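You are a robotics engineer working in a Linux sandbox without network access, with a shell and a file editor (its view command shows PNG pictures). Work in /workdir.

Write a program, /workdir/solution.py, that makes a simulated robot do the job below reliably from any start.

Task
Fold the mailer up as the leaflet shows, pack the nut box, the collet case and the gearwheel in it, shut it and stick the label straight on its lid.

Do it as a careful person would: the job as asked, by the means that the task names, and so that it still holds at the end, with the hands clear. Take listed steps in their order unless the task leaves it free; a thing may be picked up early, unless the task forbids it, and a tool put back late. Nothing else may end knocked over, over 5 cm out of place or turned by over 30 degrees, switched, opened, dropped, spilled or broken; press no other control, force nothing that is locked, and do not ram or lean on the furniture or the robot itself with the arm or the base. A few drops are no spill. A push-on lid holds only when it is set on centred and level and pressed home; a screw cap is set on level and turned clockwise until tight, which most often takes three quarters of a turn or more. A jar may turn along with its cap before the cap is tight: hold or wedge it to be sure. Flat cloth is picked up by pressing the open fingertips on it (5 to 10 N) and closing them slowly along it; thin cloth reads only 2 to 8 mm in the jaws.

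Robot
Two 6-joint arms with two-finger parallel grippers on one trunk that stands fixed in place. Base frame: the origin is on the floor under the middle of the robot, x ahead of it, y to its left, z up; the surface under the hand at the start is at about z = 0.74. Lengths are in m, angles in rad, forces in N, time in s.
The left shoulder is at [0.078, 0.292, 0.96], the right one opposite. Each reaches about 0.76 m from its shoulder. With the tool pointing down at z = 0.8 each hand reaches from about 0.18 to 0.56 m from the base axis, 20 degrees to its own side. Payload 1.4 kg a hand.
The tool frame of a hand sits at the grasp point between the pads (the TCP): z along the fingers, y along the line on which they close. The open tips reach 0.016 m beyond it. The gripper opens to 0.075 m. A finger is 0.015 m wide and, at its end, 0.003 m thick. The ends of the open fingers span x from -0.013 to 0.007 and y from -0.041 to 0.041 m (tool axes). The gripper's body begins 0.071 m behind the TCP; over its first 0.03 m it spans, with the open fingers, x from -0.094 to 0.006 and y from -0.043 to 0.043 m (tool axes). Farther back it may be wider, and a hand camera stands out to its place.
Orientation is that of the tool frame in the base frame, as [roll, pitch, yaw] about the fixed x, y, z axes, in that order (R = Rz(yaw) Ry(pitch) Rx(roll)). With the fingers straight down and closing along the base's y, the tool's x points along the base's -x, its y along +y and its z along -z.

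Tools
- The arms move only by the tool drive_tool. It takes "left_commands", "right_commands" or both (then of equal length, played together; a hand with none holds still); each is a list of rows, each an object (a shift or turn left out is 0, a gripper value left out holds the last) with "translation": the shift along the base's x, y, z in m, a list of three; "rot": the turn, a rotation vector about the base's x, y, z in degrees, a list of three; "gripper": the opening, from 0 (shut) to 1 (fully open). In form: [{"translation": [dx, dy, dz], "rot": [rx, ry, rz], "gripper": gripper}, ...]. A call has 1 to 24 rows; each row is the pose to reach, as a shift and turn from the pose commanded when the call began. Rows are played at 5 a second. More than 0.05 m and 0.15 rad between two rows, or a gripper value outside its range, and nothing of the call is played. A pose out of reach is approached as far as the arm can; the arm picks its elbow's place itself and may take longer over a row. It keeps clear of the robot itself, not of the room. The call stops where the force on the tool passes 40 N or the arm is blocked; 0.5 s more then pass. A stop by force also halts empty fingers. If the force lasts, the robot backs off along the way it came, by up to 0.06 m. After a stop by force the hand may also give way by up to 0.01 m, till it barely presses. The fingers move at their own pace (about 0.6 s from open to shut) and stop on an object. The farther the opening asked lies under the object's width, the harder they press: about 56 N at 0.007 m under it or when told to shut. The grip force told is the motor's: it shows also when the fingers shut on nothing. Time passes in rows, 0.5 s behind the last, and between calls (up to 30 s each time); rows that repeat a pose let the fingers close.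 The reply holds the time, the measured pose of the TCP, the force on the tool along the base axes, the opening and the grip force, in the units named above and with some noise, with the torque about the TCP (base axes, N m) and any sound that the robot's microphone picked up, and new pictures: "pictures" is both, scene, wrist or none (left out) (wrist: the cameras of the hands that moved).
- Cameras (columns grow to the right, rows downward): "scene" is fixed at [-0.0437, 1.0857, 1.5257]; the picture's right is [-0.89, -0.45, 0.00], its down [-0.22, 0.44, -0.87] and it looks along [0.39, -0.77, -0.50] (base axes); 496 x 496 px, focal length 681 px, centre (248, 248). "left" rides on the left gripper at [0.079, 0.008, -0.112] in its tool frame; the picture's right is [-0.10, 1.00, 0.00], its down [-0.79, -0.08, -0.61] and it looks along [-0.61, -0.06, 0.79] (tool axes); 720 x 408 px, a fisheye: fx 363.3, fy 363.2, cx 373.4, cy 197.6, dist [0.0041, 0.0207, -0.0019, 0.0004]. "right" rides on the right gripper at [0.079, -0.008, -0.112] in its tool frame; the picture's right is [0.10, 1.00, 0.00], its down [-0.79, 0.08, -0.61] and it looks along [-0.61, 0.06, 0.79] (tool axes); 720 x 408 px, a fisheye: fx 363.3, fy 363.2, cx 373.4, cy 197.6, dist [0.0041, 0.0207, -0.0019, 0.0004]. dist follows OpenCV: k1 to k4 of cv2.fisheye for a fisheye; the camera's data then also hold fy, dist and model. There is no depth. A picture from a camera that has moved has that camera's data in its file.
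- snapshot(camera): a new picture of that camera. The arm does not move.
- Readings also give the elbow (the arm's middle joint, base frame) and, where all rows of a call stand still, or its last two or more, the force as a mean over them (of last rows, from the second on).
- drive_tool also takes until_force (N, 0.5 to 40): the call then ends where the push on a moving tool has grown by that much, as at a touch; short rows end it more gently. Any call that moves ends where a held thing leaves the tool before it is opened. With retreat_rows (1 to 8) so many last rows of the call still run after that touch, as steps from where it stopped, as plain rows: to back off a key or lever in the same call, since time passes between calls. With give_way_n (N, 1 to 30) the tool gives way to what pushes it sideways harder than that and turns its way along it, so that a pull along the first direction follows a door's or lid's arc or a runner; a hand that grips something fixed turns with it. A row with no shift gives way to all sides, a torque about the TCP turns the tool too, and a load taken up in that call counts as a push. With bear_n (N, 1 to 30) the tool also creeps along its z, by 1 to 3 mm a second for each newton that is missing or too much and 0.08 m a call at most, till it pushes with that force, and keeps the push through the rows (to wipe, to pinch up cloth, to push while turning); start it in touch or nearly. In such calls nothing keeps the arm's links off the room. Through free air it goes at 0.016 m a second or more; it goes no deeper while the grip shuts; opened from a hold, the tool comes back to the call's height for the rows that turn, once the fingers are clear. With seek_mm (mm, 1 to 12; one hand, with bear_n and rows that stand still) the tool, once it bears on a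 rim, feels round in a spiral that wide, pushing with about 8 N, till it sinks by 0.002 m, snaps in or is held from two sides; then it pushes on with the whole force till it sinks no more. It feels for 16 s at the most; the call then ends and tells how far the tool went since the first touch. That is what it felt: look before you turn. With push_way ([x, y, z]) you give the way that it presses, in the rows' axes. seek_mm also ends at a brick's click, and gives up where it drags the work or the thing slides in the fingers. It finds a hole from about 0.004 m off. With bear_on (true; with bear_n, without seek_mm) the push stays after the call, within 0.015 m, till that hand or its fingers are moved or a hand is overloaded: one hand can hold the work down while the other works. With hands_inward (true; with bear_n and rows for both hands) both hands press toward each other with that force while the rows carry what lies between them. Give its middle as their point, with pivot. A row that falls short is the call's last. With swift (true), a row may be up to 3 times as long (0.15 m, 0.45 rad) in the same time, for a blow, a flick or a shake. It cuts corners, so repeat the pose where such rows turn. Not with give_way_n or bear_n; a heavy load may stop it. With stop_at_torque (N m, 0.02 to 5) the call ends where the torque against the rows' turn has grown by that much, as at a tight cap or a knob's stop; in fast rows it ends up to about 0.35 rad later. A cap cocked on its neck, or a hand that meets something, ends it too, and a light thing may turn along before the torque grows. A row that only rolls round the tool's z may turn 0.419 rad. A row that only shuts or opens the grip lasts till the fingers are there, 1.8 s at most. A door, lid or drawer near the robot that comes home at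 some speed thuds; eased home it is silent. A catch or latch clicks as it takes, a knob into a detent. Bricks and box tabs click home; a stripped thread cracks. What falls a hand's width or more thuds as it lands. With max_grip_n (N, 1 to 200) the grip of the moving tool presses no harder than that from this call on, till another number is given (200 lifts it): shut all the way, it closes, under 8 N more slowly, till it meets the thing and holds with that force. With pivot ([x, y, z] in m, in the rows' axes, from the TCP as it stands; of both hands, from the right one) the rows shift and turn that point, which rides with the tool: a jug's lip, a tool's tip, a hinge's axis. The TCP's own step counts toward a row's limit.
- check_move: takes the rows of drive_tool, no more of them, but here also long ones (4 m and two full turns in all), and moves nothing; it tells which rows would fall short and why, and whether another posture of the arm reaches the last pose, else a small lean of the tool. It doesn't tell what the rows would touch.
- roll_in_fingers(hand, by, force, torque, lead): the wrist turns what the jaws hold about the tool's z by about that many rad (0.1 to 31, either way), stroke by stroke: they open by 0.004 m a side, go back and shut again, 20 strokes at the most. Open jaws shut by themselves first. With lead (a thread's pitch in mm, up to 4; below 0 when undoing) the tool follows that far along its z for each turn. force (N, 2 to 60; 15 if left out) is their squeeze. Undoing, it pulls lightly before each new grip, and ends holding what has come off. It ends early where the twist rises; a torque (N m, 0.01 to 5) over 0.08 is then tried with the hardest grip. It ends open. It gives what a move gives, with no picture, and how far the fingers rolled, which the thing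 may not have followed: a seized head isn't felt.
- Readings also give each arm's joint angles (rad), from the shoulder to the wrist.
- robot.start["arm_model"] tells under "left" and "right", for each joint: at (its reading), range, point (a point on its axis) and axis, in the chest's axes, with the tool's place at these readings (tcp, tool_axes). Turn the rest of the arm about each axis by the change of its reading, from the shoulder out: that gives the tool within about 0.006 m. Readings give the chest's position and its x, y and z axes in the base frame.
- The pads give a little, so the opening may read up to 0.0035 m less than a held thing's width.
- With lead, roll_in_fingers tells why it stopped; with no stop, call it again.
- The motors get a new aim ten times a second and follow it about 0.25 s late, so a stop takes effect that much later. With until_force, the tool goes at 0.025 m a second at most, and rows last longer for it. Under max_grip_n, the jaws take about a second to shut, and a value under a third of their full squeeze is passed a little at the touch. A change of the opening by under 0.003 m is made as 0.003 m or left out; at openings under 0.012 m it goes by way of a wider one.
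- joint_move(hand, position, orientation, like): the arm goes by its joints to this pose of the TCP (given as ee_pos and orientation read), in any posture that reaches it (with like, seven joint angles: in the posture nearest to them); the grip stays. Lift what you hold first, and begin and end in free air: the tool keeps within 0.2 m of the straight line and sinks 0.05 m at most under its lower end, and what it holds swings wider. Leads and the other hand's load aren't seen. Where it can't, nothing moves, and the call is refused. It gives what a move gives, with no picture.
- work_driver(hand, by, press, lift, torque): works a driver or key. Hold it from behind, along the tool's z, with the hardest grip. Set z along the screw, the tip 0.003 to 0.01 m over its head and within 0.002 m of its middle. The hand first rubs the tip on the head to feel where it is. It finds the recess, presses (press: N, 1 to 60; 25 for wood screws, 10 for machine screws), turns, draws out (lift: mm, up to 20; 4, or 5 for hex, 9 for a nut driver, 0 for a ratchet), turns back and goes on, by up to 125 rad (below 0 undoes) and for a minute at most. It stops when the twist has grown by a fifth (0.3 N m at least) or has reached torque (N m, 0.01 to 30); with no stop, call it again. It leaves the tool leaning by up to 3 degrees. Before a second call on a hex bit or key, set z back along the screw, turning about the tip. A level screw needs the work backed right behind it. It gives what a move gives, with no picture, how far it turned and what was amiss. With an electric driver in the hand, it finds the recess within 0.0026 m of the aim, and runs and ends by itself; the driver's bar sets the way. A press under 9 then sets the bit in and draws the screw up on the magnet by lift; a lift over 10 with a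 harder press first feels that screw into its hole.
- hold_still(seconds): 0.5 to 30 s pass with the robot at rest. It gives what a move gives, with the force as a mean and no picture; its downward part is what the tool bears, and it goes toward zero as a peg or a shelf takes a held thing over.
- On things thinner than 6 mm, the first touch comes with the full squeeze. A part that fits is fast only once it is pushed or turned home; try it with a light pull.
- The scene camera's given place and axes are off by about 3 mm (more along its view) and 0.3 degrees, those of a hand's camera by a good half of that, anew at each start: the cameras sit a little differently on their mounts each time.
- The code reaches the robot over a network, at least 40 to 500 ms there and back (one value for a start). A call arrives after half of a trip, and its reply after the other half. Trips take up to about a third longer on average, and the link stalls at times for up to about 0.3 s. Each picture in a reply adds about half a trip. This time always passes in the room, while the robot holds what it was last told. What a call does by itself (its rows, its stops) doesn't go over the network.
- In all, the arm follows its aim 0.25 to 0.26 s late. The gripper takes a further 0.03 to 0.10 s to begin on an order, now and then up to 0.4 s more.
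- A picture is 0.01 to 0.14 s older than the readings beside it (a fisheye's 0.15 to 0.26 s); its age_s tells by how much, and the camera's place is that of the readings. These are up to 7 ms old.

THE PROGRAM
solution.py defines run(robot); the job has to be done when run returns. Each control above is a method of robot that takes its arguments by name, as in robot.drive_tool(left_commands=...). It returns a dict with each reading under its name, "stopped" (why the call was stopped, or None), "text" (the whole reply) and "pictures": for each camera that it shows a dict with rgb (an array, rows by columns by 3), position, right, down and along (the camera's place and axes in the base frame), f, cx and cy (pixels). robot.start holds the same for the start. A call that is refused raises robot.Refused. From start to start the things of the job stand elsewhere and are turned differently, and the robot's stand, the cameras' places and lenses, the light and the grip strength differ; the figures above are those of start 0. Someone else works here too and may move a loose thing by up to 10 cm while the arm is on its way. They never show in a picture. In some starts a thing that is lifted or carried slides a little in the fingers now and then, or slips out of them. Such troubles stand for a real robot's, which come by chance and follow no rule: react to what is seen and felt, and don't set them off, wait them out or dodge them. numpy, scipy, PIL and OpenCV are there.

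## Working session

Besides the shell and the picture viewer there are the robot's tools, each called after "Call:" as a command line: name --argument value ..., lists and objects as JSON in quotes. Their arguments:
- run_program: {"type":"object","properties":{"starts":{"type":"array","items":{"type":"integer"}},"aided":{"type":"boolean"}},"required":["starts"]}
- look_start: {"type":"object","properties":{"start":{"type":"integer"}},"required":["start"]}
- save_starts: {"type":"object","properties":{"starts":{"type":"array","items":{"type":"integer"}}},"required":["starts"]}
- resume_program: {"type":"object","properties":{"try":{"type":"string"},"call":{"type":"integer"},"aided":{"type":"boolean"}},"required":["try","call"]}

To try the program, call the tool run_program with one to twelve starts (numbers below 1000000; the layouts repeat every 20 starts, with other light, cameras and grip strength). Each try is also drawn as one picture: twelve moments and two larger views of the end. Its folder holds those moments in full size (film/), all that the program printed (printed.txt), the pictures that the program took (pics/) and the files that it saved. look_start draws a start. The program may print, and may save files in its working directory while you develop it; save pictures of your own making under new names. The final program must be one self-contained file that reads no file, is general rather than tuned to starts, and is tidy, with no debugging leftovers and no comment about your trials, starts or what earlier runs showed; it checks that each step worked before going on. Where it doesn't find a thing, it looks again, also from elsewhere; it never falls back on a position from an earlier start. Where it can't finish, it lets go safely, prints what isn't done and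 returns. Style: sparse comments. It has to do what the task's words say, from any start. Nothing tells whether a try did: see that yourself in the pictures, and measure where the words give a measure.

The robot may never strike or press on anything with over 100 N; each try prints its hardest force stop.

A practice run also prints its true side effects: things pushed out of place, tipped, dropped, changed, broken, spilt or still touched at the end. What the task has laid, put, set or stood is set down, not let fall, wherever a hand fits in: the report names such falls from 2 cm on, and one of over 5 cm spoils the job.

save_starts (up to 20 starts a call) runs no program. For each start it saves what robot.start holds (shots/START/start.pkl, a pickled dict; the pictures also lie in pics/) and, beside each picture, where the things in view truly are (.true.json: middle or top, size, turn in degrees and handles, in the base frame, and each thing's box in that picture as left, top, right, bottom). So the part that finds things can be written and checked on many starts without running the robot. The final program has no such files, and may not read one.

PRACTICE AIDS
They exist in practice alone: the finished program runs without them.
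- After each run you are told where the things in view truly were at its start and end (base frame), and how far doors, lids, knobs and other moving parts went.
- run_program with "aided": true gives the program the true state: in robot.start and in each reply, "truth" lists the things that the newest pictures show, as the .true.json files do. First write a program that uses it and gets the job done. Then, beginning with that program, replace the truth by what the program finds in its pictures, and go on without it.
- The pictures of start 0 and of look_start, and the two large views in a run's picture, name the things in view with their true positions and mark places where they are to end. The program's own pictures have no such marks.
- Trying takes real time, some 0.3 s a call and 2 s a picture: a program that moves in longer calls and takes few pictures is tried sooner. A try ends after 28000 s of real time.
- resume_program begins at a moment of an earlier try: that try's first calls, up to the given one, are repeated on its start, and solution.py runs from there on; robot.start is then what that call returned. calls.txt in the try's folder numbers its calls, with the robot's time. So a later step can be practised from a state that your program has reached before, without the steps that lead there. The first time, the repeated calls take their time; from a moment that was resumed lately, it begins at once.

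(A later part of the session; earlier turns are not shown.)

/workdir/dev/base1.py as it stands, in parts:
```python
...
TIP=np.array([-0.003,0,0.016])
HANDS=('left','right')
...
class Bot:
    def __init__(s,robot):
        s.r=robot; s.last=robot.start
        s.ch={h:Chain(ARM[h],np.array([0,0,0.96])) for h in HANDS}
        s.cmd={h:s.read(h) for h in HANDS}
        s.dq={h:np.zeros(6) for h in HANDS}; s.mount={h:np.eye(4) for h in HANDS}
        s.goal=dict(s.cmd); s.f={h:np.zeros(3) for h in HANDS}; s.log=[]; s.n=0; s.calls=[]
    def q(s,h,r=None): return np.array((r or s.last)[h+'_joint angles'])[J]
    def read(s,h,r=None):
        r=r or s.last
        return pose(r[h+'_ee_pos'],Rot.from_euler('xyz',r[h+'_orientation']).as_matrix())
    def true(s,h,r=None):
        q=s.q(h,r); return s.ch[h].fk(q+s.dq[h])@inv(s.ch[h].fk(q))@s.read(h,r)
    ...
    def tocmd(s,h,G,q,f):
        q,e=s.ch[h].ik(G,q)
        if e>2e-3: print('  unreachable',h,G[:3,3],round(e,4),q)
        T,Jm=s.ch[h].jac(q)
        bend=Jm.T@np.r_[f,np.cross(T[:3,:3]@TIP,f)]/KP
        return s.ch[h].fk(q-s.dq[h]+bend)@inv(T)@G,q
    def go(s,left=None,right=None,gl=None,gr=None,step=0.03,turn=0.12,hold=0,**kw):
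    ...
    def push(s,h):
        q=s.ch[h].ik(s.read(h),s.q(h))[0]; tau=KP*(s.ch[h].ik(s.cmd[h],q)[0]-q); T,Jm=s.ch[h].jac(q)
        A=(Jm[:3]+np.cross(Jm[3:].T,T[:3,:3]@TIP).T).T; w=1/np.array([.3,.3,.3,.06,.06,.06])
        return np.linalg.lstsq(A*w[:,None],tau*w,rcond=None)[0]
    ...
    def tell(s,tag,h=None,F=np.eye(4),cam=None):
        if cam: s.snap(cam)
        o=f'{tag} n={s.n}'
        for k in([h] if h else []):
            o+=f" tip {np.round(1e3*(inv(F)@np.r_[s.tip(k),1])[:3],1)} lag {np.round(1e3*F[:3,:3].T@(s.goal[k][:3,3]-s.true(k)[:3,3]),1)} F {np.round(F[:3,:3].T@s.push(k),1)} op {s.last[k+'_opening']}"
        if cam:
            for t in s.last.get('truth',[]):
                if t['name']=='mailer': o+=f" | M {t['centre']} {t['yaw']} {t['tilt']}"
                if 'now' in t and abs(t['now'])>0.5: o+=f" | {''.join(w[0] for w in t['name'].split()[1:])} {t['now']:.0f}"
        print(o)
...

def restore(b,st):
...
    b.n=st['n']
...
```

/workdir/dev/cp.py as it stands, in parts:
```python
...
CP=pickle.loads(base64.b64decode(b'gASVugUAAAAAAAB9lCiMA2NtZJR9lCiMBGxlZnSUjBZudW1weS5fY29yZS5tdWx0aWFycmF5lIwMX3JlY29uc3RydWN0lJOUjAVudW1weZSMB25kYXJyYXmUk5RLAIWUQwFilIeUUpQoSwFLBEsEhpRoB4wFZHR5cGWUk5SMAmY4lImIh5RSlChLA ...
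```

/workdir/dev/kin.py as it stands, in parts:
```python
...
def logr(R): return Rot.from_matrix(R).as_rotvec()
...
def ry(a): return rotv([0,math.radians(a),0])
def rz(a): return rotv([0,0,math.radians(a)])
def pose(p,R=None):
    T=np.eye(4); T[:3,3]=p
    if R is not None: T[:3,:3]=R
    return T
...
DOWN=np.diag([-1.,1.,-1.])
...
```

```bash
cd /workdir/dev; cat > e4.py <<'E'
def run(robot):
    b=Bot(robot); restore(b,CP); F=CP['F']
    V=lambda *v:F[:3,:3]@v
    def P(xa,za,tilt,op,y=-30):
        R=ry(tilt)@rz(90)@DOWN
        return F@pose(np.array([xa,y,za])/1e3-R@[-0.003,-op/2e3,0.016],R)
    b.go(right=P(-45,40,-3,75),gr=1,hold=2)
    b.go(right=P(-45,6,-3,75),hold=1); b.tell('above','right',F)
    b.go(right=P(-45,3,-3,75),fr=V(0,0,-10),hold=3,ramp=3); b.tell('press','right',F,'right')
    for tilt,op in((-3,72),(-3,69),(1,69),(5,66),(10,66),(15,63),(20,63),(25,60),(25,50),(25,35),(20,20),(10,8)):
        b.go(right=P(-45,3,tilt,op),gr=op/75,hold=3); b.tell(f'{tilt} {op} g{b.last["right_gripper_force"]}','right',F,'right')
    b.go(right=P(-45,3,10,60),gr=0.8,hold=3,fr=V(0,0,0)); b.tell(f'open','right',F,'right')
    b.go(right=P(-45,80,0,75),gr=1,hold=3); b.tell(f'up','right',F,'right')
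    dump(b,F=F)
E
./mk ../runs/006_start9/cp_cal.pkl e4.py
```

```text
(no output)
```

Call:
resume_program --try "006_start9" --call 12 --aided true

```text
start 9: the program ran to its end; ended at 58 s after 32 calls; force stops 0; side effects: none; picture: runs/011_start9/film.png
truly, at the start (base frame, m): mailer middle [0.38, -0.086, 0.741], turned -84.0 degrees; nut box middle [0.446, 0.284, 0.748], turned 22.0 degrees; mailer inside top [0.384, -0.085, 0.743], turned -84.0 degrees; collet case middle [0.367, 0.377, 0.748], turned -94.0 degrees; gearwheel middle [0.304, 0.219, 0.748], turned -131.0 degrees; label middle [0.56, -0.28, 0.806], turned -90.0 degrees; mailer left inner wall middle [0.36, 0.1, 0.741], turned to -0.0 degrees (shut 90.0, open 0.0); mailer front wall middle [0.296, -0.095, 0.741], turned to 0.0 degrees (shut 90.0, open 0.0); mailer left wall top middle [0.364, 0.065, 0.741], turned to -0.0 degrees (shut 90.0, open 0.0); mailer left front ear middle [0.287, 0.007, 0.741], turned to -0.0 degrees (shut 90.0, open 0.0); mailer left outer wall middle [0.367, 0.03, 0.741], turned to -0.0 degrees (shut 90.0, open 0.0); mailer right front ear middle [0.308, -0.197, 0.741], turned to -0.0 degrees (shut 90.0, open 0.0); mailer left back ear middle [0.451, 0.025, 0.741], turned to 0.0 degrees (shut 90.0, open 0.0); mailer right outer wall middle [0.392, -0.201, 0.741], turned to -0.0 degrees (shut 90.0, open 0.0); mailer back wall middle [0.463, -0.077, 0.741], turned to -0.0 degrees (shut 90.0, open 0.0); leaflet middle [0.634, 0.293, 0.873], turned -91.0 degrees
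truly, at the end (base frame, m): mailer middle [0.381, -0.086, 0.742], turned -84.0 degrees; nut box middle [0.446, 0.284, 0.748], turned 22.0 degrees; mailer inside top [0.385, -0.086, 0.743], turned -84.0 degrees; collet case middle [0.367, 0.377, 0.748], turned -94.0 degrees; gearwheel middle [0.304, 0.219, 0.748], turned -131.0 degrees; label middle [0.56, -0.28, 0.806], turned -90.0 degrees; mailer front wall middle [0.297, -0.095, 0.742], turned to 0.0 degrees (shut 90.0, open 0.0); mailer right front ear middle [0.31, -0.197, 0.742], turned to 0.0 degrees (shut 90.0, open 0.0); mailer right outer wall middle [0.393, -0.201, 0.742], turned to 0.0 degrees (shut 90.0, open 0.0); mailer left front ear middle [0.288, 0.007, 0.742], turned to 0.0 degrees (shut 90.0, open 0.0); mailer right wall top middle [0.397, -0.237, 0.742], turned to 0.0 degrees (shut 90.0, open 0.0); mailer back wall middle [0.464, -0.077, 0.742], turned to -0.0 degrees (shut 90.0, open 0.0); mailer left outer wall middle [0.368, 0.029, 0.742], turned to 0.0 degrees (shut 90.0, open 0.0); mailer right inner wall middle [0.401, -0.272, 0.742], turned to 0.0 degrees (shut 90.0, open 0.0); mailer right back ear middle [0.474, -0.179, 0.742], turned to 0.0 degrees (shut 90.0, open 0.0); mailer left wall top middle [0.364, 0.065, 0.742], turned to -0.0 degrees (shut 90.0, open 0.0)
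truly, parts that move: mailer left inner wall turns from 90 (shut) to 0 (open) degrees: -0 at the start, -0 to -0 on the way, -0 at the end; mailer front wall turns from 90 (shut) to 0 (open) degrees: 0 at the start, 0 to 0 on the way, 0 at the end; mailer left wall top turns from 90 (shut) to 0 (open) degrees: -0 at the start, -0 to -0 on the way, -0 at the end; mailer left front ear turns from 90 (shut) to 0 (open) degrees: -0 at the start, -0 to -0 on the way, 0 at the end; mailer left outer wall turns from 90 (shut) to 0 (open) degrees: -0 at the start, -0 to -0 on the way, 0 at the end; mailer right front ear turns from 90 (shut) to 0 (open) degrees: -0 at the start, -0 to -0 on the way, 0 at the end; mailer left back ear turns from 90 (shut) to 0 (open) degrees: 0 at the start, 0 to 0 on the way, 0 at the end; mailer right outer wall turns from 90 (shut) to 0 (open) degrees: -0 at the start, -0 to -0 on the way, 0 at the end
above n=14 tip [-81.4 -30.5   4.9] lag [-0.9  0.6 -1. ] F [-0.1 -0.1 -0.6] op 0.075
press n=16 tip [-85.7 -30.2  -0.9] lag [3.  0.3 1.9] F [ 0.2  0.2 -9.1] op 0.0748 | M [0.38, -0.086, 0.741] -84.0 0
-3 72 g0.6 n=18 tip [-86.2 -30.6  -1.1] lag [5.  0.6 2.1] F [ 0.2  0.2 -9. ] op 0.0721 | M [0.379, -0.086, 0.742] -84.0 0
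-3 69 g1.1 n=20 tip [-85.4 -30.8  -1. ] lag [5.7 0.8 2.1] F [ 0.2  0.2 -9. ] op 0.0692 | M [0.379, -0.086, 0.742] -84.0 0
1 69 g0.1 n=22 tip [-84.7 -31.7   1.1] lag [5.1 1.6 2.4] F [-0.1  0.5 -8.5] op 0.0687 | M [0.379, -0.086, 0.742] -84.0 0
5 66 g0.0 n=24 tip [-83.  -31.7   2.9] lag [5.1 1.6 2.7] F [-0.1  0.6 -8.1] op 0.0655 | M [0.379, -0.086, 0.742] -84.0 0
10 66 g0.0 n=26 tip [-82.5 -31.8   5.7] lag [4.8 1.7 2.6] F [ 0.2  0.6 -8.3] op 0.0655 | M [0.379, -0.086, 0.742] -84.0 0
15 63 g0.0 n=28 tip [-80.4 -32.2   7.8] lag [4.9 2.1 2.8] F [ 0.3  0.6 -8.1] op 0.0621 | M [0.379, -0.086, 0.742] -84.0 0
20 63 g0.1 n=30 tip [-79.8 -32.2  10. ] lag [5.1 2.  3. ] F [ 0.5  0.8 -7.9] op 0.0621 | M [0.379, -0.086, 0.742] -84.0 0
25 60 g0.1 n=32 tip [-77.4 -32.2  11.8] lag [5.1 2.1 3. ] F [ 0.7  0.7 -8. ] op 0.0585 | M [0.379, -0.086, 0.742] -84.0 0
25 50 g0.0 n=34 tip [-73.8 -31.3   9.7] lag [5.9 1.1 3. ] F [ 0.8  0.5 -8. ] op 0.049 | M [0.379, -0.086, 0.742] -84.0 0
25 35 g0.0 n=36 tip [-68.7 -31.5   6. ] lag [7.5 1.3 3.5] F [ 1.1  0.7 -7.7] op 0.0345 | M [0.38, -0.086, 0.742] -84.0 0
20 20 g0.0 n=38 tip [-62.4 -30.8   2.4] lag [7.6 0.8 3.5] F [ 1.   0.2 -8. ] op 0.019 | M [0.38, -0.086, 0.742] -84.0 0
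10 8 g0.1 n=40 tip [-58.1 -30.    0.4] lag [8.7 0.1 2.9] F [ 0.9 -0.1 -8.6] op 0.008 | M [0.38, -0.086, 0.742] -84.0 0
open n=42 tip [-77.6 -30.4   7.7] lag [3.  0.4 0.1] F [ 0.3 -0.   0.1] op 0.0604 | M [0.381, -0.086, 0.742] -84.0 0
up n=44 tip [-81.3 -30.2  78.2] lag [-1.2  0.2  1.8] F [-0.2  0.   1.3] op 0.075 | M [0.381, -0.086, 0.742] -84.0 0
```

```bash
cd /workdir/dev; python3 - <<'E'
s=open('base1.py').read()
s=s.replace("np.cross(T[:3,:3]@TIP,f)","np.cross(T[:3,:3]@s.at[h],f)").replace("np.cross(Jm[3:].T,T[:3,:3]@TIP)","np.cross(Jm[3:].T,T[:3,:3]@s.at[h])").replace("s.log=[]; s.n=0;","s.at={h:TIP for h in HANDS}; s.log=[]; s.n=0;")
s=s.replace("""op {s.last[k+'_opening']}\"""","""op {s.last[k+'_opening']*1e3:.1f} g {s.last[k+'_gripper_force']} rot {np.round(np.degrees(F[:3,:3].T@logr(s.true(k)[:3,:3]@s.goal[k][:3,:3].T)),1)}\"""")
open('base1.py','w').write(s)
E
cat > e4.py <<'E'
def run(robot):
    b=Bot(robot); restore(b,CP); F=CP['F']
    V=lambda *v:F[:3,:3]@v
    def P(xa,za,tilt,op,y=-30):
        R=ry(tilt)@rz(90)@DOWN; b.at['right']=np.array([-0.003,-op/2e3,0.016])
        return F@pose(np.array([xa,y,za])/1e3-R@b.at['right'],R)
    b.go(right=P(-44,40,-2,75),gr=1,hold=2)
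    b.go(right=P(-44,5,-2,75),hold=1); b.tell('above','right',F)
    b.go(right=P(-44,1,-2,75),hold=1); b.tell('above','right',F)
    b.go(right=P(-44,2,-2,75),fr=V(0,0,-12),hold=3,ramp=3); b.tell('press','right',F,'right')
    for tilt,op in((-2,71),(-2,67),(-2,63),(1,63),(5,60),(10,60),(15,57),(20,57),(25,50),(25,35),(20,20),(10,8)):
        b.go(right=P(-44,2,tilt,max(op,70) if op>55 else op),gr=op/75,hold=3); b.tell(f'{tilt} {op}','right',F,'right')
    b.go(right=P(-45,3,10,60),gr=0.8,hold=3,fr=V(0,0,0)); b.tell(f'open','right',F,'right')
    b.go(right=P(-45,80,0,75),gr=1,hold=3); b.tell(f'up','right',F,'right')
    dump(b,F=F)
E
./mk ../runs/006_start9/cp_cal.pkl e4.py
```

```text
(no output)
```

Call:
resume_program --try "006_start9" --call 12 --aided true

```text
start 9: the program ran to its end; ended at 59 s after 33 calls; force stops 0; side effects: none; picture: runs/012_start9/film.png
truly, at the start (base frame, m): mailer middle [0.38, -0.086, 0.741], turned -84.0 degrees; nut box middle [0.446, 0.284, 0.748], turned 22.0 degrees; mailer inside top [0.384, -0.085, 0.743], turned -84.0 degrees; collet case middle [0.367, 0.377, 0.748], turned -94.0 degrees; gearwheel middle [0.304, 0.219, 0.748], turned -131.0 degrees; label middle [0.56, -0.28, 0.806], turned -90.0 degrees; mailer left inner wall middle [0.36, 0.1, 0.741], turned to -0.0 degrees (shut 90.0, open 0.0); mailer front wall middle [0.296, -0.095, 0.741], turned to 0.0 degrees (shut 90.0, open 0.0); mailer left wall top middle [0.364, 0.065, 0.741], turned to -0.0 degrees (shut 90.0, open 0.0); mailer left front ear middle [0.287, 0.007, 0.741], turned to -0.0 degrees (shut 90.0, open 0.0); mailer left outer wall middle [0.367, 0.03, 0.741], turned to -0.0 degrees (shut 90.0, open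 0.0); mailer right front ear middle [0.308, -0.197, 0.741], turned to -0.0 degrees (shut 90.0, open 0.0); mailer left back ear middle [0.451, 0.025, 0.741], turned to 0.0 degrees (shut 90.0, open 0.0); mailer right outer wall middle [0.392, -0.201, 0.741], turned to -0.0 degrees (shut 90.0, open 0.0); mailer back wall middle [0.463, -0.077, 0.741], turned to -0.0 degrees (shut 90.0, open 0.0); leaflet middle [0.634, 0.293, 0.873], turned -91.0 degrees
truly, at the end (base frame, m): mailer middle [0.383, -0.085, 0.742], turned -84.0 degrees; nut box middle [0.446, 0.284, 0.748], turned 22.0 degrees; mailer inside top [0.387, -0.085, 0.743], turned -84.0 degrees; collet case middle [0.367, 0.377, 0.748], turned -94.0 degrees; gearwheel middle [0.304, 0.219, 0.748], turned -131.0 degrees; label middle [0.56, -0.28, 0.806], turned -90.0 degrees; mailer front wall middle [0.299, -0.094, 0.742], turned to 0.0 degrees (shut 90.0, open 0.0); mailer right front ear middle [0.312, -0.196, 0.742], turned to 0.3 degrees (shut 90.0, open 0.0); mailer right outer wall middle [0.395, -0.201, 0.742], turned to 0.1 degrees (shut 90.0, open 0.0); mailer left front ear middle [0.289, 0.008, 0.742], turned to 0.1 degrees (shut 90.0, open 0.0); mailer right wall top middle [0.399, -0.236, 0.742], turned to -0.0 degrees (shut 90.0, open 0.0); mailer right inner wall middle [0.403, -0.271, 0.742], turned to -0.0 degrees (shut 90.0, open 0.0); mailer back wall middle [0.466, -0.076, 0.742], turned to -0.0 degrees (shut 90.0, open 0.0); mailer left outer wall middle [0.37, 0.03, 0.742], turned to 0.1 degrees (shut 90.0, open 0.0); mailer right back ear middle [0.476, -0.178, 0.742], turned to 0.1 degrees (shut 90.0, open 0.0); mailer left wall top middle [0.366, 0.066, 0.742], turned to 0.0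 degrees (shut 90.0, open 0.0)
truly, parts that move: mailer left inner wall turns from 90 (shut) to 0 (open) degrees: -0 at the start, -0 to -0 on the way, -0 at the end; mailer front wall turns from 90 (shut) to 0 (open) degrees: 0 at the start, 0 to 12.6 on the way, 0 at the end; mailer left wall top turns from 90 (shut) to 0 (open) degrees: -0 at the start, -0 to -0 on the way, 0 at the end; mailer left front ear turns from 90 (shut) to 0 (open) degrees: -0 at the start, -0 to 0.1 on the way, 0.1 at the end; mailer left outer wall turns from 90 (shut) to 0 (open) degrees: -0 at the start, -0 to 0.2 on the way, 0.1 at the end; mailer right front ear turns from 90 (shut) to 0 (open) degrees: -0 at the start, -0 to 0.3 on the way, 0.3 at the end; mailer left back ear turns from 90 (shut) to 0 (open) degrees: 0 at the start, 0 to 0 on the way, 0 at the end; mailer right outer wall turns from 90 (shut) to 0 (open) degrees: -0 at the start, -0 to 0.2 on the way, 0.1 at the end
above n=14 tip [-80.9 -30.5   4.4] lag [-0.5  0.5 -0.8] F [ 0.1  0.  -0.5] op 75.0 g 0.1 rot [ 0.  -0.1 -0.1]
above n=15 tip [-80.6 -30.2   0.6] lag [-0.9  0.2 -1. ] F [ 0.2  0.  -0.7] op 75.0 g 0.0 rot [ 0.  -0.1 -0.1]
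press n=17 tip [-83.7 -29.8  -1.3] lag [ 2.1 -0.1  1.9] F [ -0.2   0.4 -11. ] op 75.0 g 0.1 rot [0.3 0.5 0. ] | M [0.38, -0.086, 0.741] -84.0 0
-2 71 n=19 tip [-82.3 -29.6  -1. ] lag [ 2.7 -0.4  1.7] F [ -0.1   0.4 -11.3] op 71.7 g 3.0 rot [0.1 0.5 0.1] | M [0.38, -0.086, 0.741] -84.0 0
-2 67 n=21 tip [-83.1 -30.1  -0.8] lag [3.9 0.1 1.5] F [  0.    0.4 -11.6] op 66.6 g 0.3 rot [ 0.   0.6 -0. ] | M [0.381, -0.085, 0.742] -84.0 0
-2 63 n=23 tip [-84.  -30.3  -1. ] lag [4.7 0.3 1.7] F [  0.1   0.3 -11.5] op 63.8 g 4.8 rot [ 0.   0.9 -0.1] | M [0.381, -0.085, 0.742] -84.0 0 | fw 1
1 63 n=25 tip [-83.7 -30.6   0.5] lag [4.5 0.6 2. ] F [ -0.    0.4 -11.1] op 63.6 g 3.5 rot [ 0.1  0.8 -0.1] | M [0.381, -0.085, 0.742] -84.0 0 | fw 4
5 60 n=27 tip [-84.2 -30.6   2.7] lag [5.1 0.6 2.1] F [  0.    0.4 -11. ] op 60.9 g 6.9 rot [-0.   0.8 -0.2] | M [0.381, -0.085, 0.741] -84.0 0 | fw 8
10 60 n=29 tip [-83.6 -30.7   5.6] lag [4.9 0.7 2.1] F [  0.1   0.5 -10.8] op 60.9 g 6.7 rot [-0.2  0.8 -0.2] | M [0.381, -0.085, 0.741] -84.0 0 | fw 13
15 57 n=31 tip [-84.1 -30.7   7.1] lag [6.1 0.7 3.5] F [ 0.1  0.4 -9.8] op 56.6 g 0.0 rot [ 0.2  0.8 -0.2] | M [0.382, -0.085, 0.742] -84.0 0
20 57 n=33 tip [-83.  -30.6   9.2] lag [5.9 0.6 4.1] F [ 0.3  0.4 -9.5] op 56.4 g 0.1 rot [ 0.   0.8 -0.3] | M [0.382, -0.085, 0.742] -84.0 0
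25 50 n=35 tip [-79.  -31.   10.1] lag [11.8  1.   1.8] F [  1.2   0.2 -10.1] op 50.0 g 0.0 rot [-0.1  2.2 -0.3] | M [0.382, -0.085, 0.742] -84.0 0
25 35 n=37 tip [-72.5 -31.2   6.6] lag [12.1  1.1  2.1] F [  1.3   0.3 -10. ] op 34.3 g 0.0 rot [-0.4  2.3 -0.2] | M [0.382, -0.085, 0.742] -84.0 0
20 20 n=39 tip [-66.7 -30.8   2.7] lag [12.5  0.9  2.2] F [  1.4   0.  -10.4] op 19.7 g 0.0 rot [ 0.1  3.  -0.6] | M [0.382, -0.085, 0.742] -84.0 0
10 8 n=41 tip [-61.4 -30.6   0.2] lag [12.6  0.7  2.2] F [  1.2  -0.1 -11.1] op 7.1 g 0.0 rot [ 0.2  3.1 -0.6] | M [0.382, -0.085, 0.742] -84.0 0
open n=43 tip [-78.3 -32.    7. ] lag [3.4 1.9 0.9] F [0.5 0.1 0.5] op 60.4 g 0.1 rot [-0.3  1.1  0.1] | M [0.383, -0.085, 0.742] -84.0 0
up n=45 tip [-81.7 -30.9  79.1] lag [-0.9  0.9  0.9] F [-0.1  0.1  0.8] op 75.0 g 0.0 rot [-0.   0.4  0.2] | M [0.383, -0.085, 0.742] -84.0 0
```

```bash
cd /workdir/dev; cat > e4.py <<'E'
def run(robot):
    b=Bot(robot); restore(b,CP); F=CP['F']
    V=lambda *v:F[:3,:3]@v
    def P(xa,za,tilt,op,y=-30):
        R=ry(tilt)@rz(90)@DOWN; b.at['right']=np.array([-0.003,-op/2e3,0.016])
        return F@pose(np.array([xa,y,za])/1e3-R@b.at['right'],R)
    b.go(right=P(-46,40,-1.5,75),gr=1,hold=2)
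    b.go(right=P(-46,6,-1.5,75),hold=1)
    b.go(right=P(-46,3,-1.5,75),hold=1); b.tell('above','right',F)
    b.go(right=P(-39,3,-1.5,75),hold=1); b.tell('in','right',F,'right')
    b.go(right=P(-39,1,-1.5,75),fr=V(0,0,-14),hold=3,ramp=3); b.tell('press','right',F,'right')
    b.go(gr=0,hold=5,max_grip_n=4); b.tell('sq','right',F,'right')
    for tilt in(2,6,10,15,20,25,30,35,40,45):
        b.go(right=P(-39,1,tilt,b.last['right_opening']*1e3),hold=1,turn=0.03); b.tell(f'{tilt}','right',F,'right')
        if b.last['right_opening']<0.02: break
    b.go(gr=0,hold=8,max_grip_n=10); b.tell('sq','right',F,'right')
    b.go(right=P(-45,3,10,60),gr=0.8,hold=3,fr=V(0,0,0)); b.tell(f'open','right',F,'right')
    b.go(right=P(-45,80,0,75),gr=1,hold=3); b.tell(f'up','right',F,'right')
    dump(b,F=F)
E
./mk ../runs/006_start9/cp_cal.pkl e4.py
```

```text
(no output)
```

Call:
resume_program --try "006_start9" --call 12 --aided true

```text
start 9: the program ran to its end; ended at 58 s after 23 calls; force stops 0; side effects: none; picture: runs/013_start9/film.png
truly, at the start (base frame, m): mailer middle [0.38, -0.086, 0.741], turned -84.0 degrees; nut box middle [0.446, 0.284, 0.748], turned 22.0 degrees; mailer inside top [0.384, -0.085, 0.743], turned -84.0 degrees; collet case middle [0.367, 0.377, 0.748], turned -94.0 degrees; gearwheel middle [0.304, 0.219, 0.748], turned -131.0 degrees; label middle [0.56, -0.28, 0.806], turned -90.0 degrees; mailer left inner wall middle [0.36, 0.1, 0.741], turned to -0.0 degrees (shut 90.0, open 0.0); mailer front wall middle [0.296, -0.095, 0.741], turned to 0.0 degrees (shut 90.0, open 0.0); mailer left wall top middle [0.364, 0.065, 0.741], turned to -0.0 degrees (shut 90.0, open 0.0); mailer left front ear middle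 [0.287, 0.007, 0.741], turned to -0.0 degrees (shut 90.0, open 0.0); mailer left outer wall middle [0.367, 0.03, 0.741], turned to -0.0 degrees (shut 90.0, open 0.0); mailer right front ear middle [0.308, -0.197, 0.741], turned to -0.0 degrees (shut 90.0, open 0.0); mailer left back ear middle [0.451, 0.025, 0.741], turned to 0.0 degrees (shut 90.0, open 0.0); mailer right outer wall middle [0.392, -0.201, 0.741], turned to -0.0 degrees (shut 90.0, open 0.0); mailer back wall middle [0.463, -0.077, 0.741], turned to -0.0 degrees (shut 90.0, open 0.0); leaflet middle [0.634, 0.293, 0.873], turned -91.0 degrees
truly, at the end (base frame, m): mailer middle [0.38, -0.086, 0.742], turned -84.0 degrees; nut box middle [0.446, 0.284, 0.748], turned 22.0 degrees; mailer inside top [0.384, -0.085, 0.743], turned -84.0 degrees; collet case middle [0.367, 0.377, 0.748], turned -94.0 degrees; gearwheel middle [0.304, 0.219, 0.748], turned -131.0 degrees; label middle [0.56, -0.28, 0.806], turned -90.0 degrees; mailer front wall middle [0.297, -0.095, 0.742], turned to 0.0 degrees (shut 90.0, open 0.0); mailer right front ear middle [0.308, -0.197, 0.742], turned to 0.0 degrees (shut 90.0, open 0.0); mailer right outer wall middle [0.392, -0.201, 0.742], turned to 0.0 degrees (shut 90.0, open 0.0); mailer left front ear middle [0.287, 0.007, 0.742], turned to 0.0 degrees (shut 90.0, open 0.0); mailer right wall top middle [0.396, -0.237, 0.742], turned to -0.0 degrees (shut 90.0, open 0.0); mailer back wall middle [0.463, -0.077, 0.742], turned to 0.0 degrees (shut 90.0, open 0.0); mailer left outer wall middle [0.367, 0.03, 0.742], turned to 0.0 degrees (shut 90.0, open 0.0); mailer right inner wall middle [0.399, -0.272, 0.742], turned to -0.0 degrees (shut 90.0, open 0.0); mailer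 right back ear middle [0.473, -0.179, 0.742], turned to 0.0 degrees (shut 90.0, open 0.0); mailer left wall top middle [0.364, 0.065, 0.742], turned to -0.0 degrees (shut 90.0, open 0.0)
truly, parts that move: mailer left inner wall turns from 90 (shut) to 0 (open) degrees: -0 at the start, -0 to -0 on the way, -0 at the end; mailer front wall turns from 90 (shut) to 0 (open) degrees: 0 at the start, 0 to 3.3 on the way, 0 at the end; mailer left wall top turns from 90 (shut) to 0 (open) degrees: -0 at the start, -0 to -0 on the way, -0 at the end; mailer left front ear turns from 90 (shut) to 0 (open) degrees: -0 at the start, -0 to -0 on the way, 0 at the end; mailer left outer wall turns from 90 (shut) to 0 (open) degrees: -0 at the start, -0 to -0 on the way, 0 at the end; mailer right front ear turns from 90 (shut) to 0 (open) degrees: -0 at the start, -0 to -0 on the way, 0 at the end; mailer left back ear turns from 90 (shut) to 0 (open) degrees: 0 at the start, 0 to 0 on the way, 0 at the end; mailer right outer wall turns from 90 (shut) to 0 (open) degrees: -0 at the start, -0 to -0 on the way, 0 at the end
above n=15 tip [-82.4 -30.6   2.9] lag [-1.   0.6 -0.9] F [ 0.   0.  -0.5] op 75.0 g 0.2 rot [ 0.1 -0.2  0. ]
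in n=17 tip [-78.  -30.9   1.9] lag [1.5 0.9 0.1] F [ 0.   0.  -0.1] op 75.0 g 0.1 rot [-0.1  0.   0. ] | M [0.38, -0.086, 0.742] -84.0 0
press n=19 tip [-81.4 -29.9  -0.7] lag [ 4.7 -0.1  0.7] F [  0.4   0.3 -14.4] op 75.0 g 0.0 rot [0.  1.  0.1] | M [0.38, -0.086, 0.741] -84.0 0
sq n=21 tip [-80.9 -29.9  -0.8] lag [ 4.2 -0.   0.7] F [  0.4   0.4 -14.4] op 73.1 g 5.2 rot [0.  1.  0.1] | M [0.38, -0.086, 0.741] -84.0 0
2 n=23 tip [-80.2 -30.5   0.8] lag [4.6 0.5 1.4] F [ -0.1   0.4 -13.7] op 72.9 g 5.4 rot [ 0.   0.3 -0. ] | M [0.38, -0.086, 0.741] -84.0 0 | fw 3
6 n=25 tip [-74.7 -30.6   2.4] lag [-0.6  0.5  2.2] F [ -0.4   0.8 -12.7] op 58.5 g 0.6 rot [-0.2  0.1  0. ] | M [0.38, -0.086, 0.741] -84.0 0
10 n=27 tip [-64.2 -28.6   1.8] lag [-3.4 -1.4  3.9] F [ -0.7   0.8 -11.8] op 31.6 g 0.2 rot [ 0.1 -0.9  0.4] | M [0.38, -0.086, 0.742] -84.0 0
15 n=29 tip [-48.5 -29.3  -1.4] lag [-5.5 -0.6  5.9] F [ -0.6   0.8 -11.1] op 0.0 g 38.7 rot [ 0.4 -1.1  0.1] | M [0.38, -0.086, 0.742] -84.0 0
sq n=31 tip [-49.  -28.6  -1.4] lag [-5.  -1.3  5.9] F [ -0.5   0.8 -11.2] op 0.0 g 38.4 rot [ 0.4 -1.1  0.3] | M [0.38, -0.086, 0.742] -84.0 0
open n=33 tip [-77.6 -30.8   6.8] lag [2.9 0.8 1.1] F [0.3 0.  0.7] op 59.5 g 0.1 rot [-0.1  0.6 -0. ] | M [0.38, -0.086, 0.742] -84.0 0
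up n=35 tip [-82.7 -29.5  78.9] lag [ 0.1 -0.4  1.1] F [-0.  -0.1  0.7] op 74.5 g 0.0 rot [0.1 0.3 0.1] | M [0.38, -0.086, 0.742] -84.0 0
```

```bash
cd /workdir; ls; ls dev runs; wc -l dev/*.py; cat dev/base1.py
```

```text
__pycache__
dev
pics
runs
shots
solution.py
start0
v
dev:
an1.py
an2.py
arm.py
base0.py
base1.py
cam.py
cp.py
e1.py
e2.py
e3.py
e4.py
e5.py
flat.py
kin.py
m.py
mk
tools.py

runs:
002_start0
003_start0
003_start9
004_start9
005_start9
006_start9
007_start9
008_start4
008_start9
009_start9
010_start9
011_start9
012_start9
013_start9
   13 dev/an1.py
   27 dev/an2.py
    1 dev/arm.py
   39 dev/base0.py
  118 dev/base1.py
   30 dev/cam.py
    2 dev/cp.py
   14 dev/e1.py
   19 dev/e2.py
   14 dev/e3.py
   19 dev/e4.py
   12 dev/e5.py
   39 dev/flat.py
   42 dev/kin.py
   14 dev/m.py
    8 dev/tools.py
  411 total
import json,pickle,time
from scipy.optimize import least_squares
np.set_printoptions(suppress=True,precision=4,linewidth=200)
KP=np.array([80,80,80,10,10,10.])
TIP=np.array([-0.003,0,0.016])
HANDS=('left','right')
def aim(tip,yaw=0,pitch=0,roll=0,spin=0,off=TIP):
    R=rz(yaw)@ry(-pitch)@rx(roll)@rz(spin)@DOWN
    return pose(np.asarray(tip,float)-R@off+[0,0,0.009*abs(R[2,0])+0.002*abs(R[2,1])],R)
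def lerp(A,B,u): return pose(A[:3,3]+(B[:3,3]-A[:3,3])*u,rotv(logr(B[:3,:3]@A[:3,:3].T)*u)@A[:3,:3])
class Bot:
    def __init__(s,robot):
        s.r=robot; s.last=robot.start
        s.ch={h:Chain(ARM[h],np.array([0,0,0.96])) for h in HANDS}
        s.cmd={h:s.read(h) for h in HANDS}
        s.dq={h:np.zeros(6) for h in HANDS}; s.mount={h:np.eye(4) for h in HANDS}
        s.goal=dict(s.cmd); s.f={h:np.zeros(3) for h in HANDS}; s.at={h:TIP for h in HANDS}; s.log=[]; s.n=0; s.calls=[]
    def q(s,h,r=None): return np.array((r or s.last)[h+'_joint angles'])[J]
    def read(s,h,r=None):
        r=r or s.last
        return pose(r[h+'_ee_pos'],Rot.from_euler('xyz',r[h+'_orientation']).as_matrix())
    def true(s,h,r=None):
        q=s.q(h,r); return s.ch[h].fk(q+s.dq[h])@inv(s.ch[h].fk(q))@s.read(h,r)
    def tip(s,h): T=s.true(h); return T[:3,3]+T[:3,:3]@TIP-[0,0,0.009*abs(T[2,0])+0.002*abs(T[2,1])]
    def cam(s,h,r):
        if h=='scene': return cam_pose(r['pictures'][h])
        return s.true(h,r)@inv(s.read(h,r))@cam_pose(r['pictures'][h])@s.mount[h]
    def tocmd(s,h,G,q,f):
        q,e=s.ch[h].ik(G,q)
        if e>2e-3: print('  unreachable',h,G[:3,3],round(e,4),q)
        T,Jm=s.ch[h].jac(q)
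        bend=Jm.T@np.r_[f,np.cross(T[:3,:3]@s.at[h],f)]/KP
        return s.ch[h].fk(q-s.dq[h]+bend)@inv(T)@G,q
    def go(s,left=None,right=None,gl=None,gr=None,step=0.03,turn=0.12,hold=0,**kw):
        G={'left':left,'right':right}; g={'left':gl,'right':gr}
        hs=[h for h in G if G[h] is not None or g[h] is not None]
        W={h:[s.goal[h]]+([s.goal[h]] if G[h] is None else G[h] if isinstance(G[h],list) else [G[h]]) for h in hs}
        m=max(len(w) for w in W.values()); P={h:[] for h in hs}
        for h in hs: W[h]+=[W[h][-1]]*(m-len(W[h]))
        for i in range(m-1):
            n=max(1,max(int(math.ceil(max(np.linalg.norm(W[h][i+1][:3,3]-W[h][i][:3,3])/step,np.linalg.norm(logr(W[h][i+1][:3,:3]@W[h][i][:3,:3].T))/turn)-1e-6)) for h in hs))
            for h in hs: P[h]+=[lerp(W[h][i],W[h][i+1],k/n) for k in range(1,n+1)]
        for h in hs: P[h]+=[P[h][-1]]*hold
        return s.path(P,g,**kw)
    def path(s,P,g={},pictures=None,fl=None,fr=None,ramp=None,**kw):
        n=len(next(iter(P.values()))); f0=dict(s.f); f1={h:s.f[h] if f is None else np.array(f,float) for h,f in zip(HANDS,(fl,fr))}; ramp=ramp or n
        for i in range(0,n,24):
            a={}
            for h in P:
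                A=s.cmd[h]; rows=[]; q=s.q(h)
                for k,G in enumerate(P[h][i:i+24]):
                    s.f[h]=f0[h]+(f1[h]-f0[h])*min(1,(i+k+1)/ramp); T,q=s.tocmd(h,G,q,s.f[h])
                    row={'translation':(T[:3,3]-A[:3,3]).tolist(),'rot':np.degrees(logr(T[:3,:3]@A[:3,:3].T)).tolist()}
                    if g.get(h) is not None: row['gripper']=float(g[h] if np.isscalar(g[h]) else g[h][i+k])
                    rows.append(row)
                a[h+'_commands']=rows; s.cmd[h]=T; s.goal[h]=G
            if pictures and i+24>=n: a['pictures']=pictures
            s.last=s.r.drive_tool(**a,**kw); s.n+=1
            extra=[l for l in s.last['text'].split('\n') if l.split(':')[0] not in s.r.start and 'mean force' not in l and 'allow a turn' not in l]
            s.calls.append((a,kw,{k:v for k,v in s.last.items() if k!='pictures'},dict(s.cmd)))
            if extra: print('  TEXT',s.n,extra)
            short=[h for h in P if any(l.startswith(h+' hand') for l in extra)]
            if s.last['stopped'] or short:
                if s.last['stopped']: print('  STOP',s.last['stopped'])
                for h in P: s.cmd[h]=s.read(h); s.goal[h]=s.true(h); s.f[h]=np.zeros(3)
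                break
        if pictures: s.keep(s.last)
        return s.last
    def push(s,h):
        q=s.ch[h].ik(s.read(h),s.q(h))[0]; tau=KP*(s.ch[h].ik(s.cmd[h],q)[0]-q); T,Jm=s.ch[h].jac(q)
        A=(Jm[:3]+np.cross(Jm[3:].T,T[:3,:3]@s.at[h]).T).T; w=1/np.array([.3,.3,.3,.06,.06,.06])
        return np.linalg.lstsq(A*w[:,None],tau*w,rcond=None)[0]
    def keep(s,r):
        s.log.append({'truth':r.get('truth'),'T':{h:s.true(h) for h in HANDS},'pics':{c:dict(p,C=s.cam(c,r)) for c,p in r['pictures'].items()},'r':{k:v for k,v in r.items() if k!='pictures'}})
    def snap(s,c):
        r=s.r.snapshot(camera=c); s.n+=1; s.last=dict(s.last,**r); s.keep(s.last); return s.last
    def state(s):
        return dict(cmd=s.cmd,dq=s.dq,mount=s.mount,goal=s.goal,f=s.f,n=s.n)
    def tell(s,tag,h=None,F=np.eye(4),cam=None):
        if cam: s.snap(cam)
        o=f'{tag} n={s.n}'
        for k in([h] if h else []):
            o+=f" tip {np.round(1e3*(inv(F)@np.r_[s.tip(k),1])[:3],1)} lag {np.round(1e3*F[:3,:3].T@(s.goal[k][:3,3]-s.true(k)[:3,3]),1)} F {np.round(F[:3,:3].T@s.push(k),1)} op {s.last[k+'_opening']*1e3:.1f} g {s.last[k+'_gripper_force']} rot {np.round(np.degrees(F[:3,:3].T@logr(s.true(k)[:3,:3]@s.goal[k][:3,:3].T)),1)}"
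        if cam:
            for t in s.last.get('truth',[]):
                if t['name']=='mailer': o+=f" | M {t['centre']} {t['yaw']} {t['tilt']}"
                if 'now' in t and abs(t['now'])>0.5: o+=f" | {''.join(w[0] for w in t['name'].split()[1:])} {t['now']:.0f}"
        print(o)
def true_frame(truth):
    m=[t for t in truth if t['name']=='mailer'][0]
    return pose([m['centre'][0],m['centre'][1],0.74],rz(m['yaw']+90))
def calibrate(b,F):
    c=F[:3,3]; D={h:[] for h in HANDS}; F2=F@pose([0,0,0.0025])
    for h,o,sg in(('left','right',1),('right','left',-1)):
        b.go(**{o:pose([0.27,-sg*0.38,0.97],DOWN)})
        for dx,dy,z,yaw,p in[(-0.08,0.03,0.87,0,0),(-0.09,0.0,0.79,-30,20),(0,0.06,0.80,-80,15),(-0.03,0.12,0.84,-20,0)]:
            r=b.go(**{h:aim([c[0]+dx,c[1]+sg*dy,z],sg*yaw,p)},hold=2,pictures='wrist'); p=r['pictures'][h]
            C,res,ok,uv,Hs=fit_flat(p,cam_pose(p),F2); D[h].append((b.q(h),b.read(h),inv(b.read(h))@cam_pose(p),C))
        b.go(**{h:aim([c[0]-0.03,c[1]+sg*0.15,0.9])})
    def res(x):
        o=[x[24:26]/0.001,x[26:]/0.006]; E=F@pose([x[24],x[25],0],rotv([0,0,x[26]]))@inv(F)
        for i,h in enumerate(HANDS):
            y=x[12*i:12*i+12]; o+=[y[:6]/0.03,y[6:9]/0.0012,y[9:]/0.002]
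            for q,T,M,C in D[h]:
                Tt=b.ch[h].fk(q+y[:6])@inv(b.ch[h].fk(q))@T; Tm=E@C@inv(M@pose(y[6:9],rotv(y[9:])))
                o+=[(Tm[:3,3]-Tt[:3,3])*1e3,np.degrees(logr(Tm[:3,:3]@Tt[:3,:3].T))*4]
        return np.concatenate(o)
    f=least_squares(res,np.zeros(27),x_scale=1e-2); x=f.x; print('cal cost',f.cost,x[24:])
    for i,h in enumerate(HANDS):
        y=x[12*i:12*i+12]; b.dq[h]=y[:6]; b.mount[h]=pose(y[6:9],rotv(y[9:])); b.goal[h]=b.true(h)
    return F@pose([x[24],x[25],0],rotv([0,0,x[26]]))
def dump(b,name='log.pkl',**kw): pickle.dump(dict(log=b.log,calls=b.calls,state=b.state(),**kw),open(name,'wb'))

def restore(b,st):
    for k in set(st)&{'cmd','dq','mount','goal','f'}: setattr(b,k,{h:np.array(st[k][h]) for h in HANDS})
    b.n=st['n']
def checkpoint(b,name,**kw):
    pickle.dump(dict(b.state(),**kw),open(f'cp_{name}.pkl','wb')); print('CHECKPOINT',name,b.n)
```

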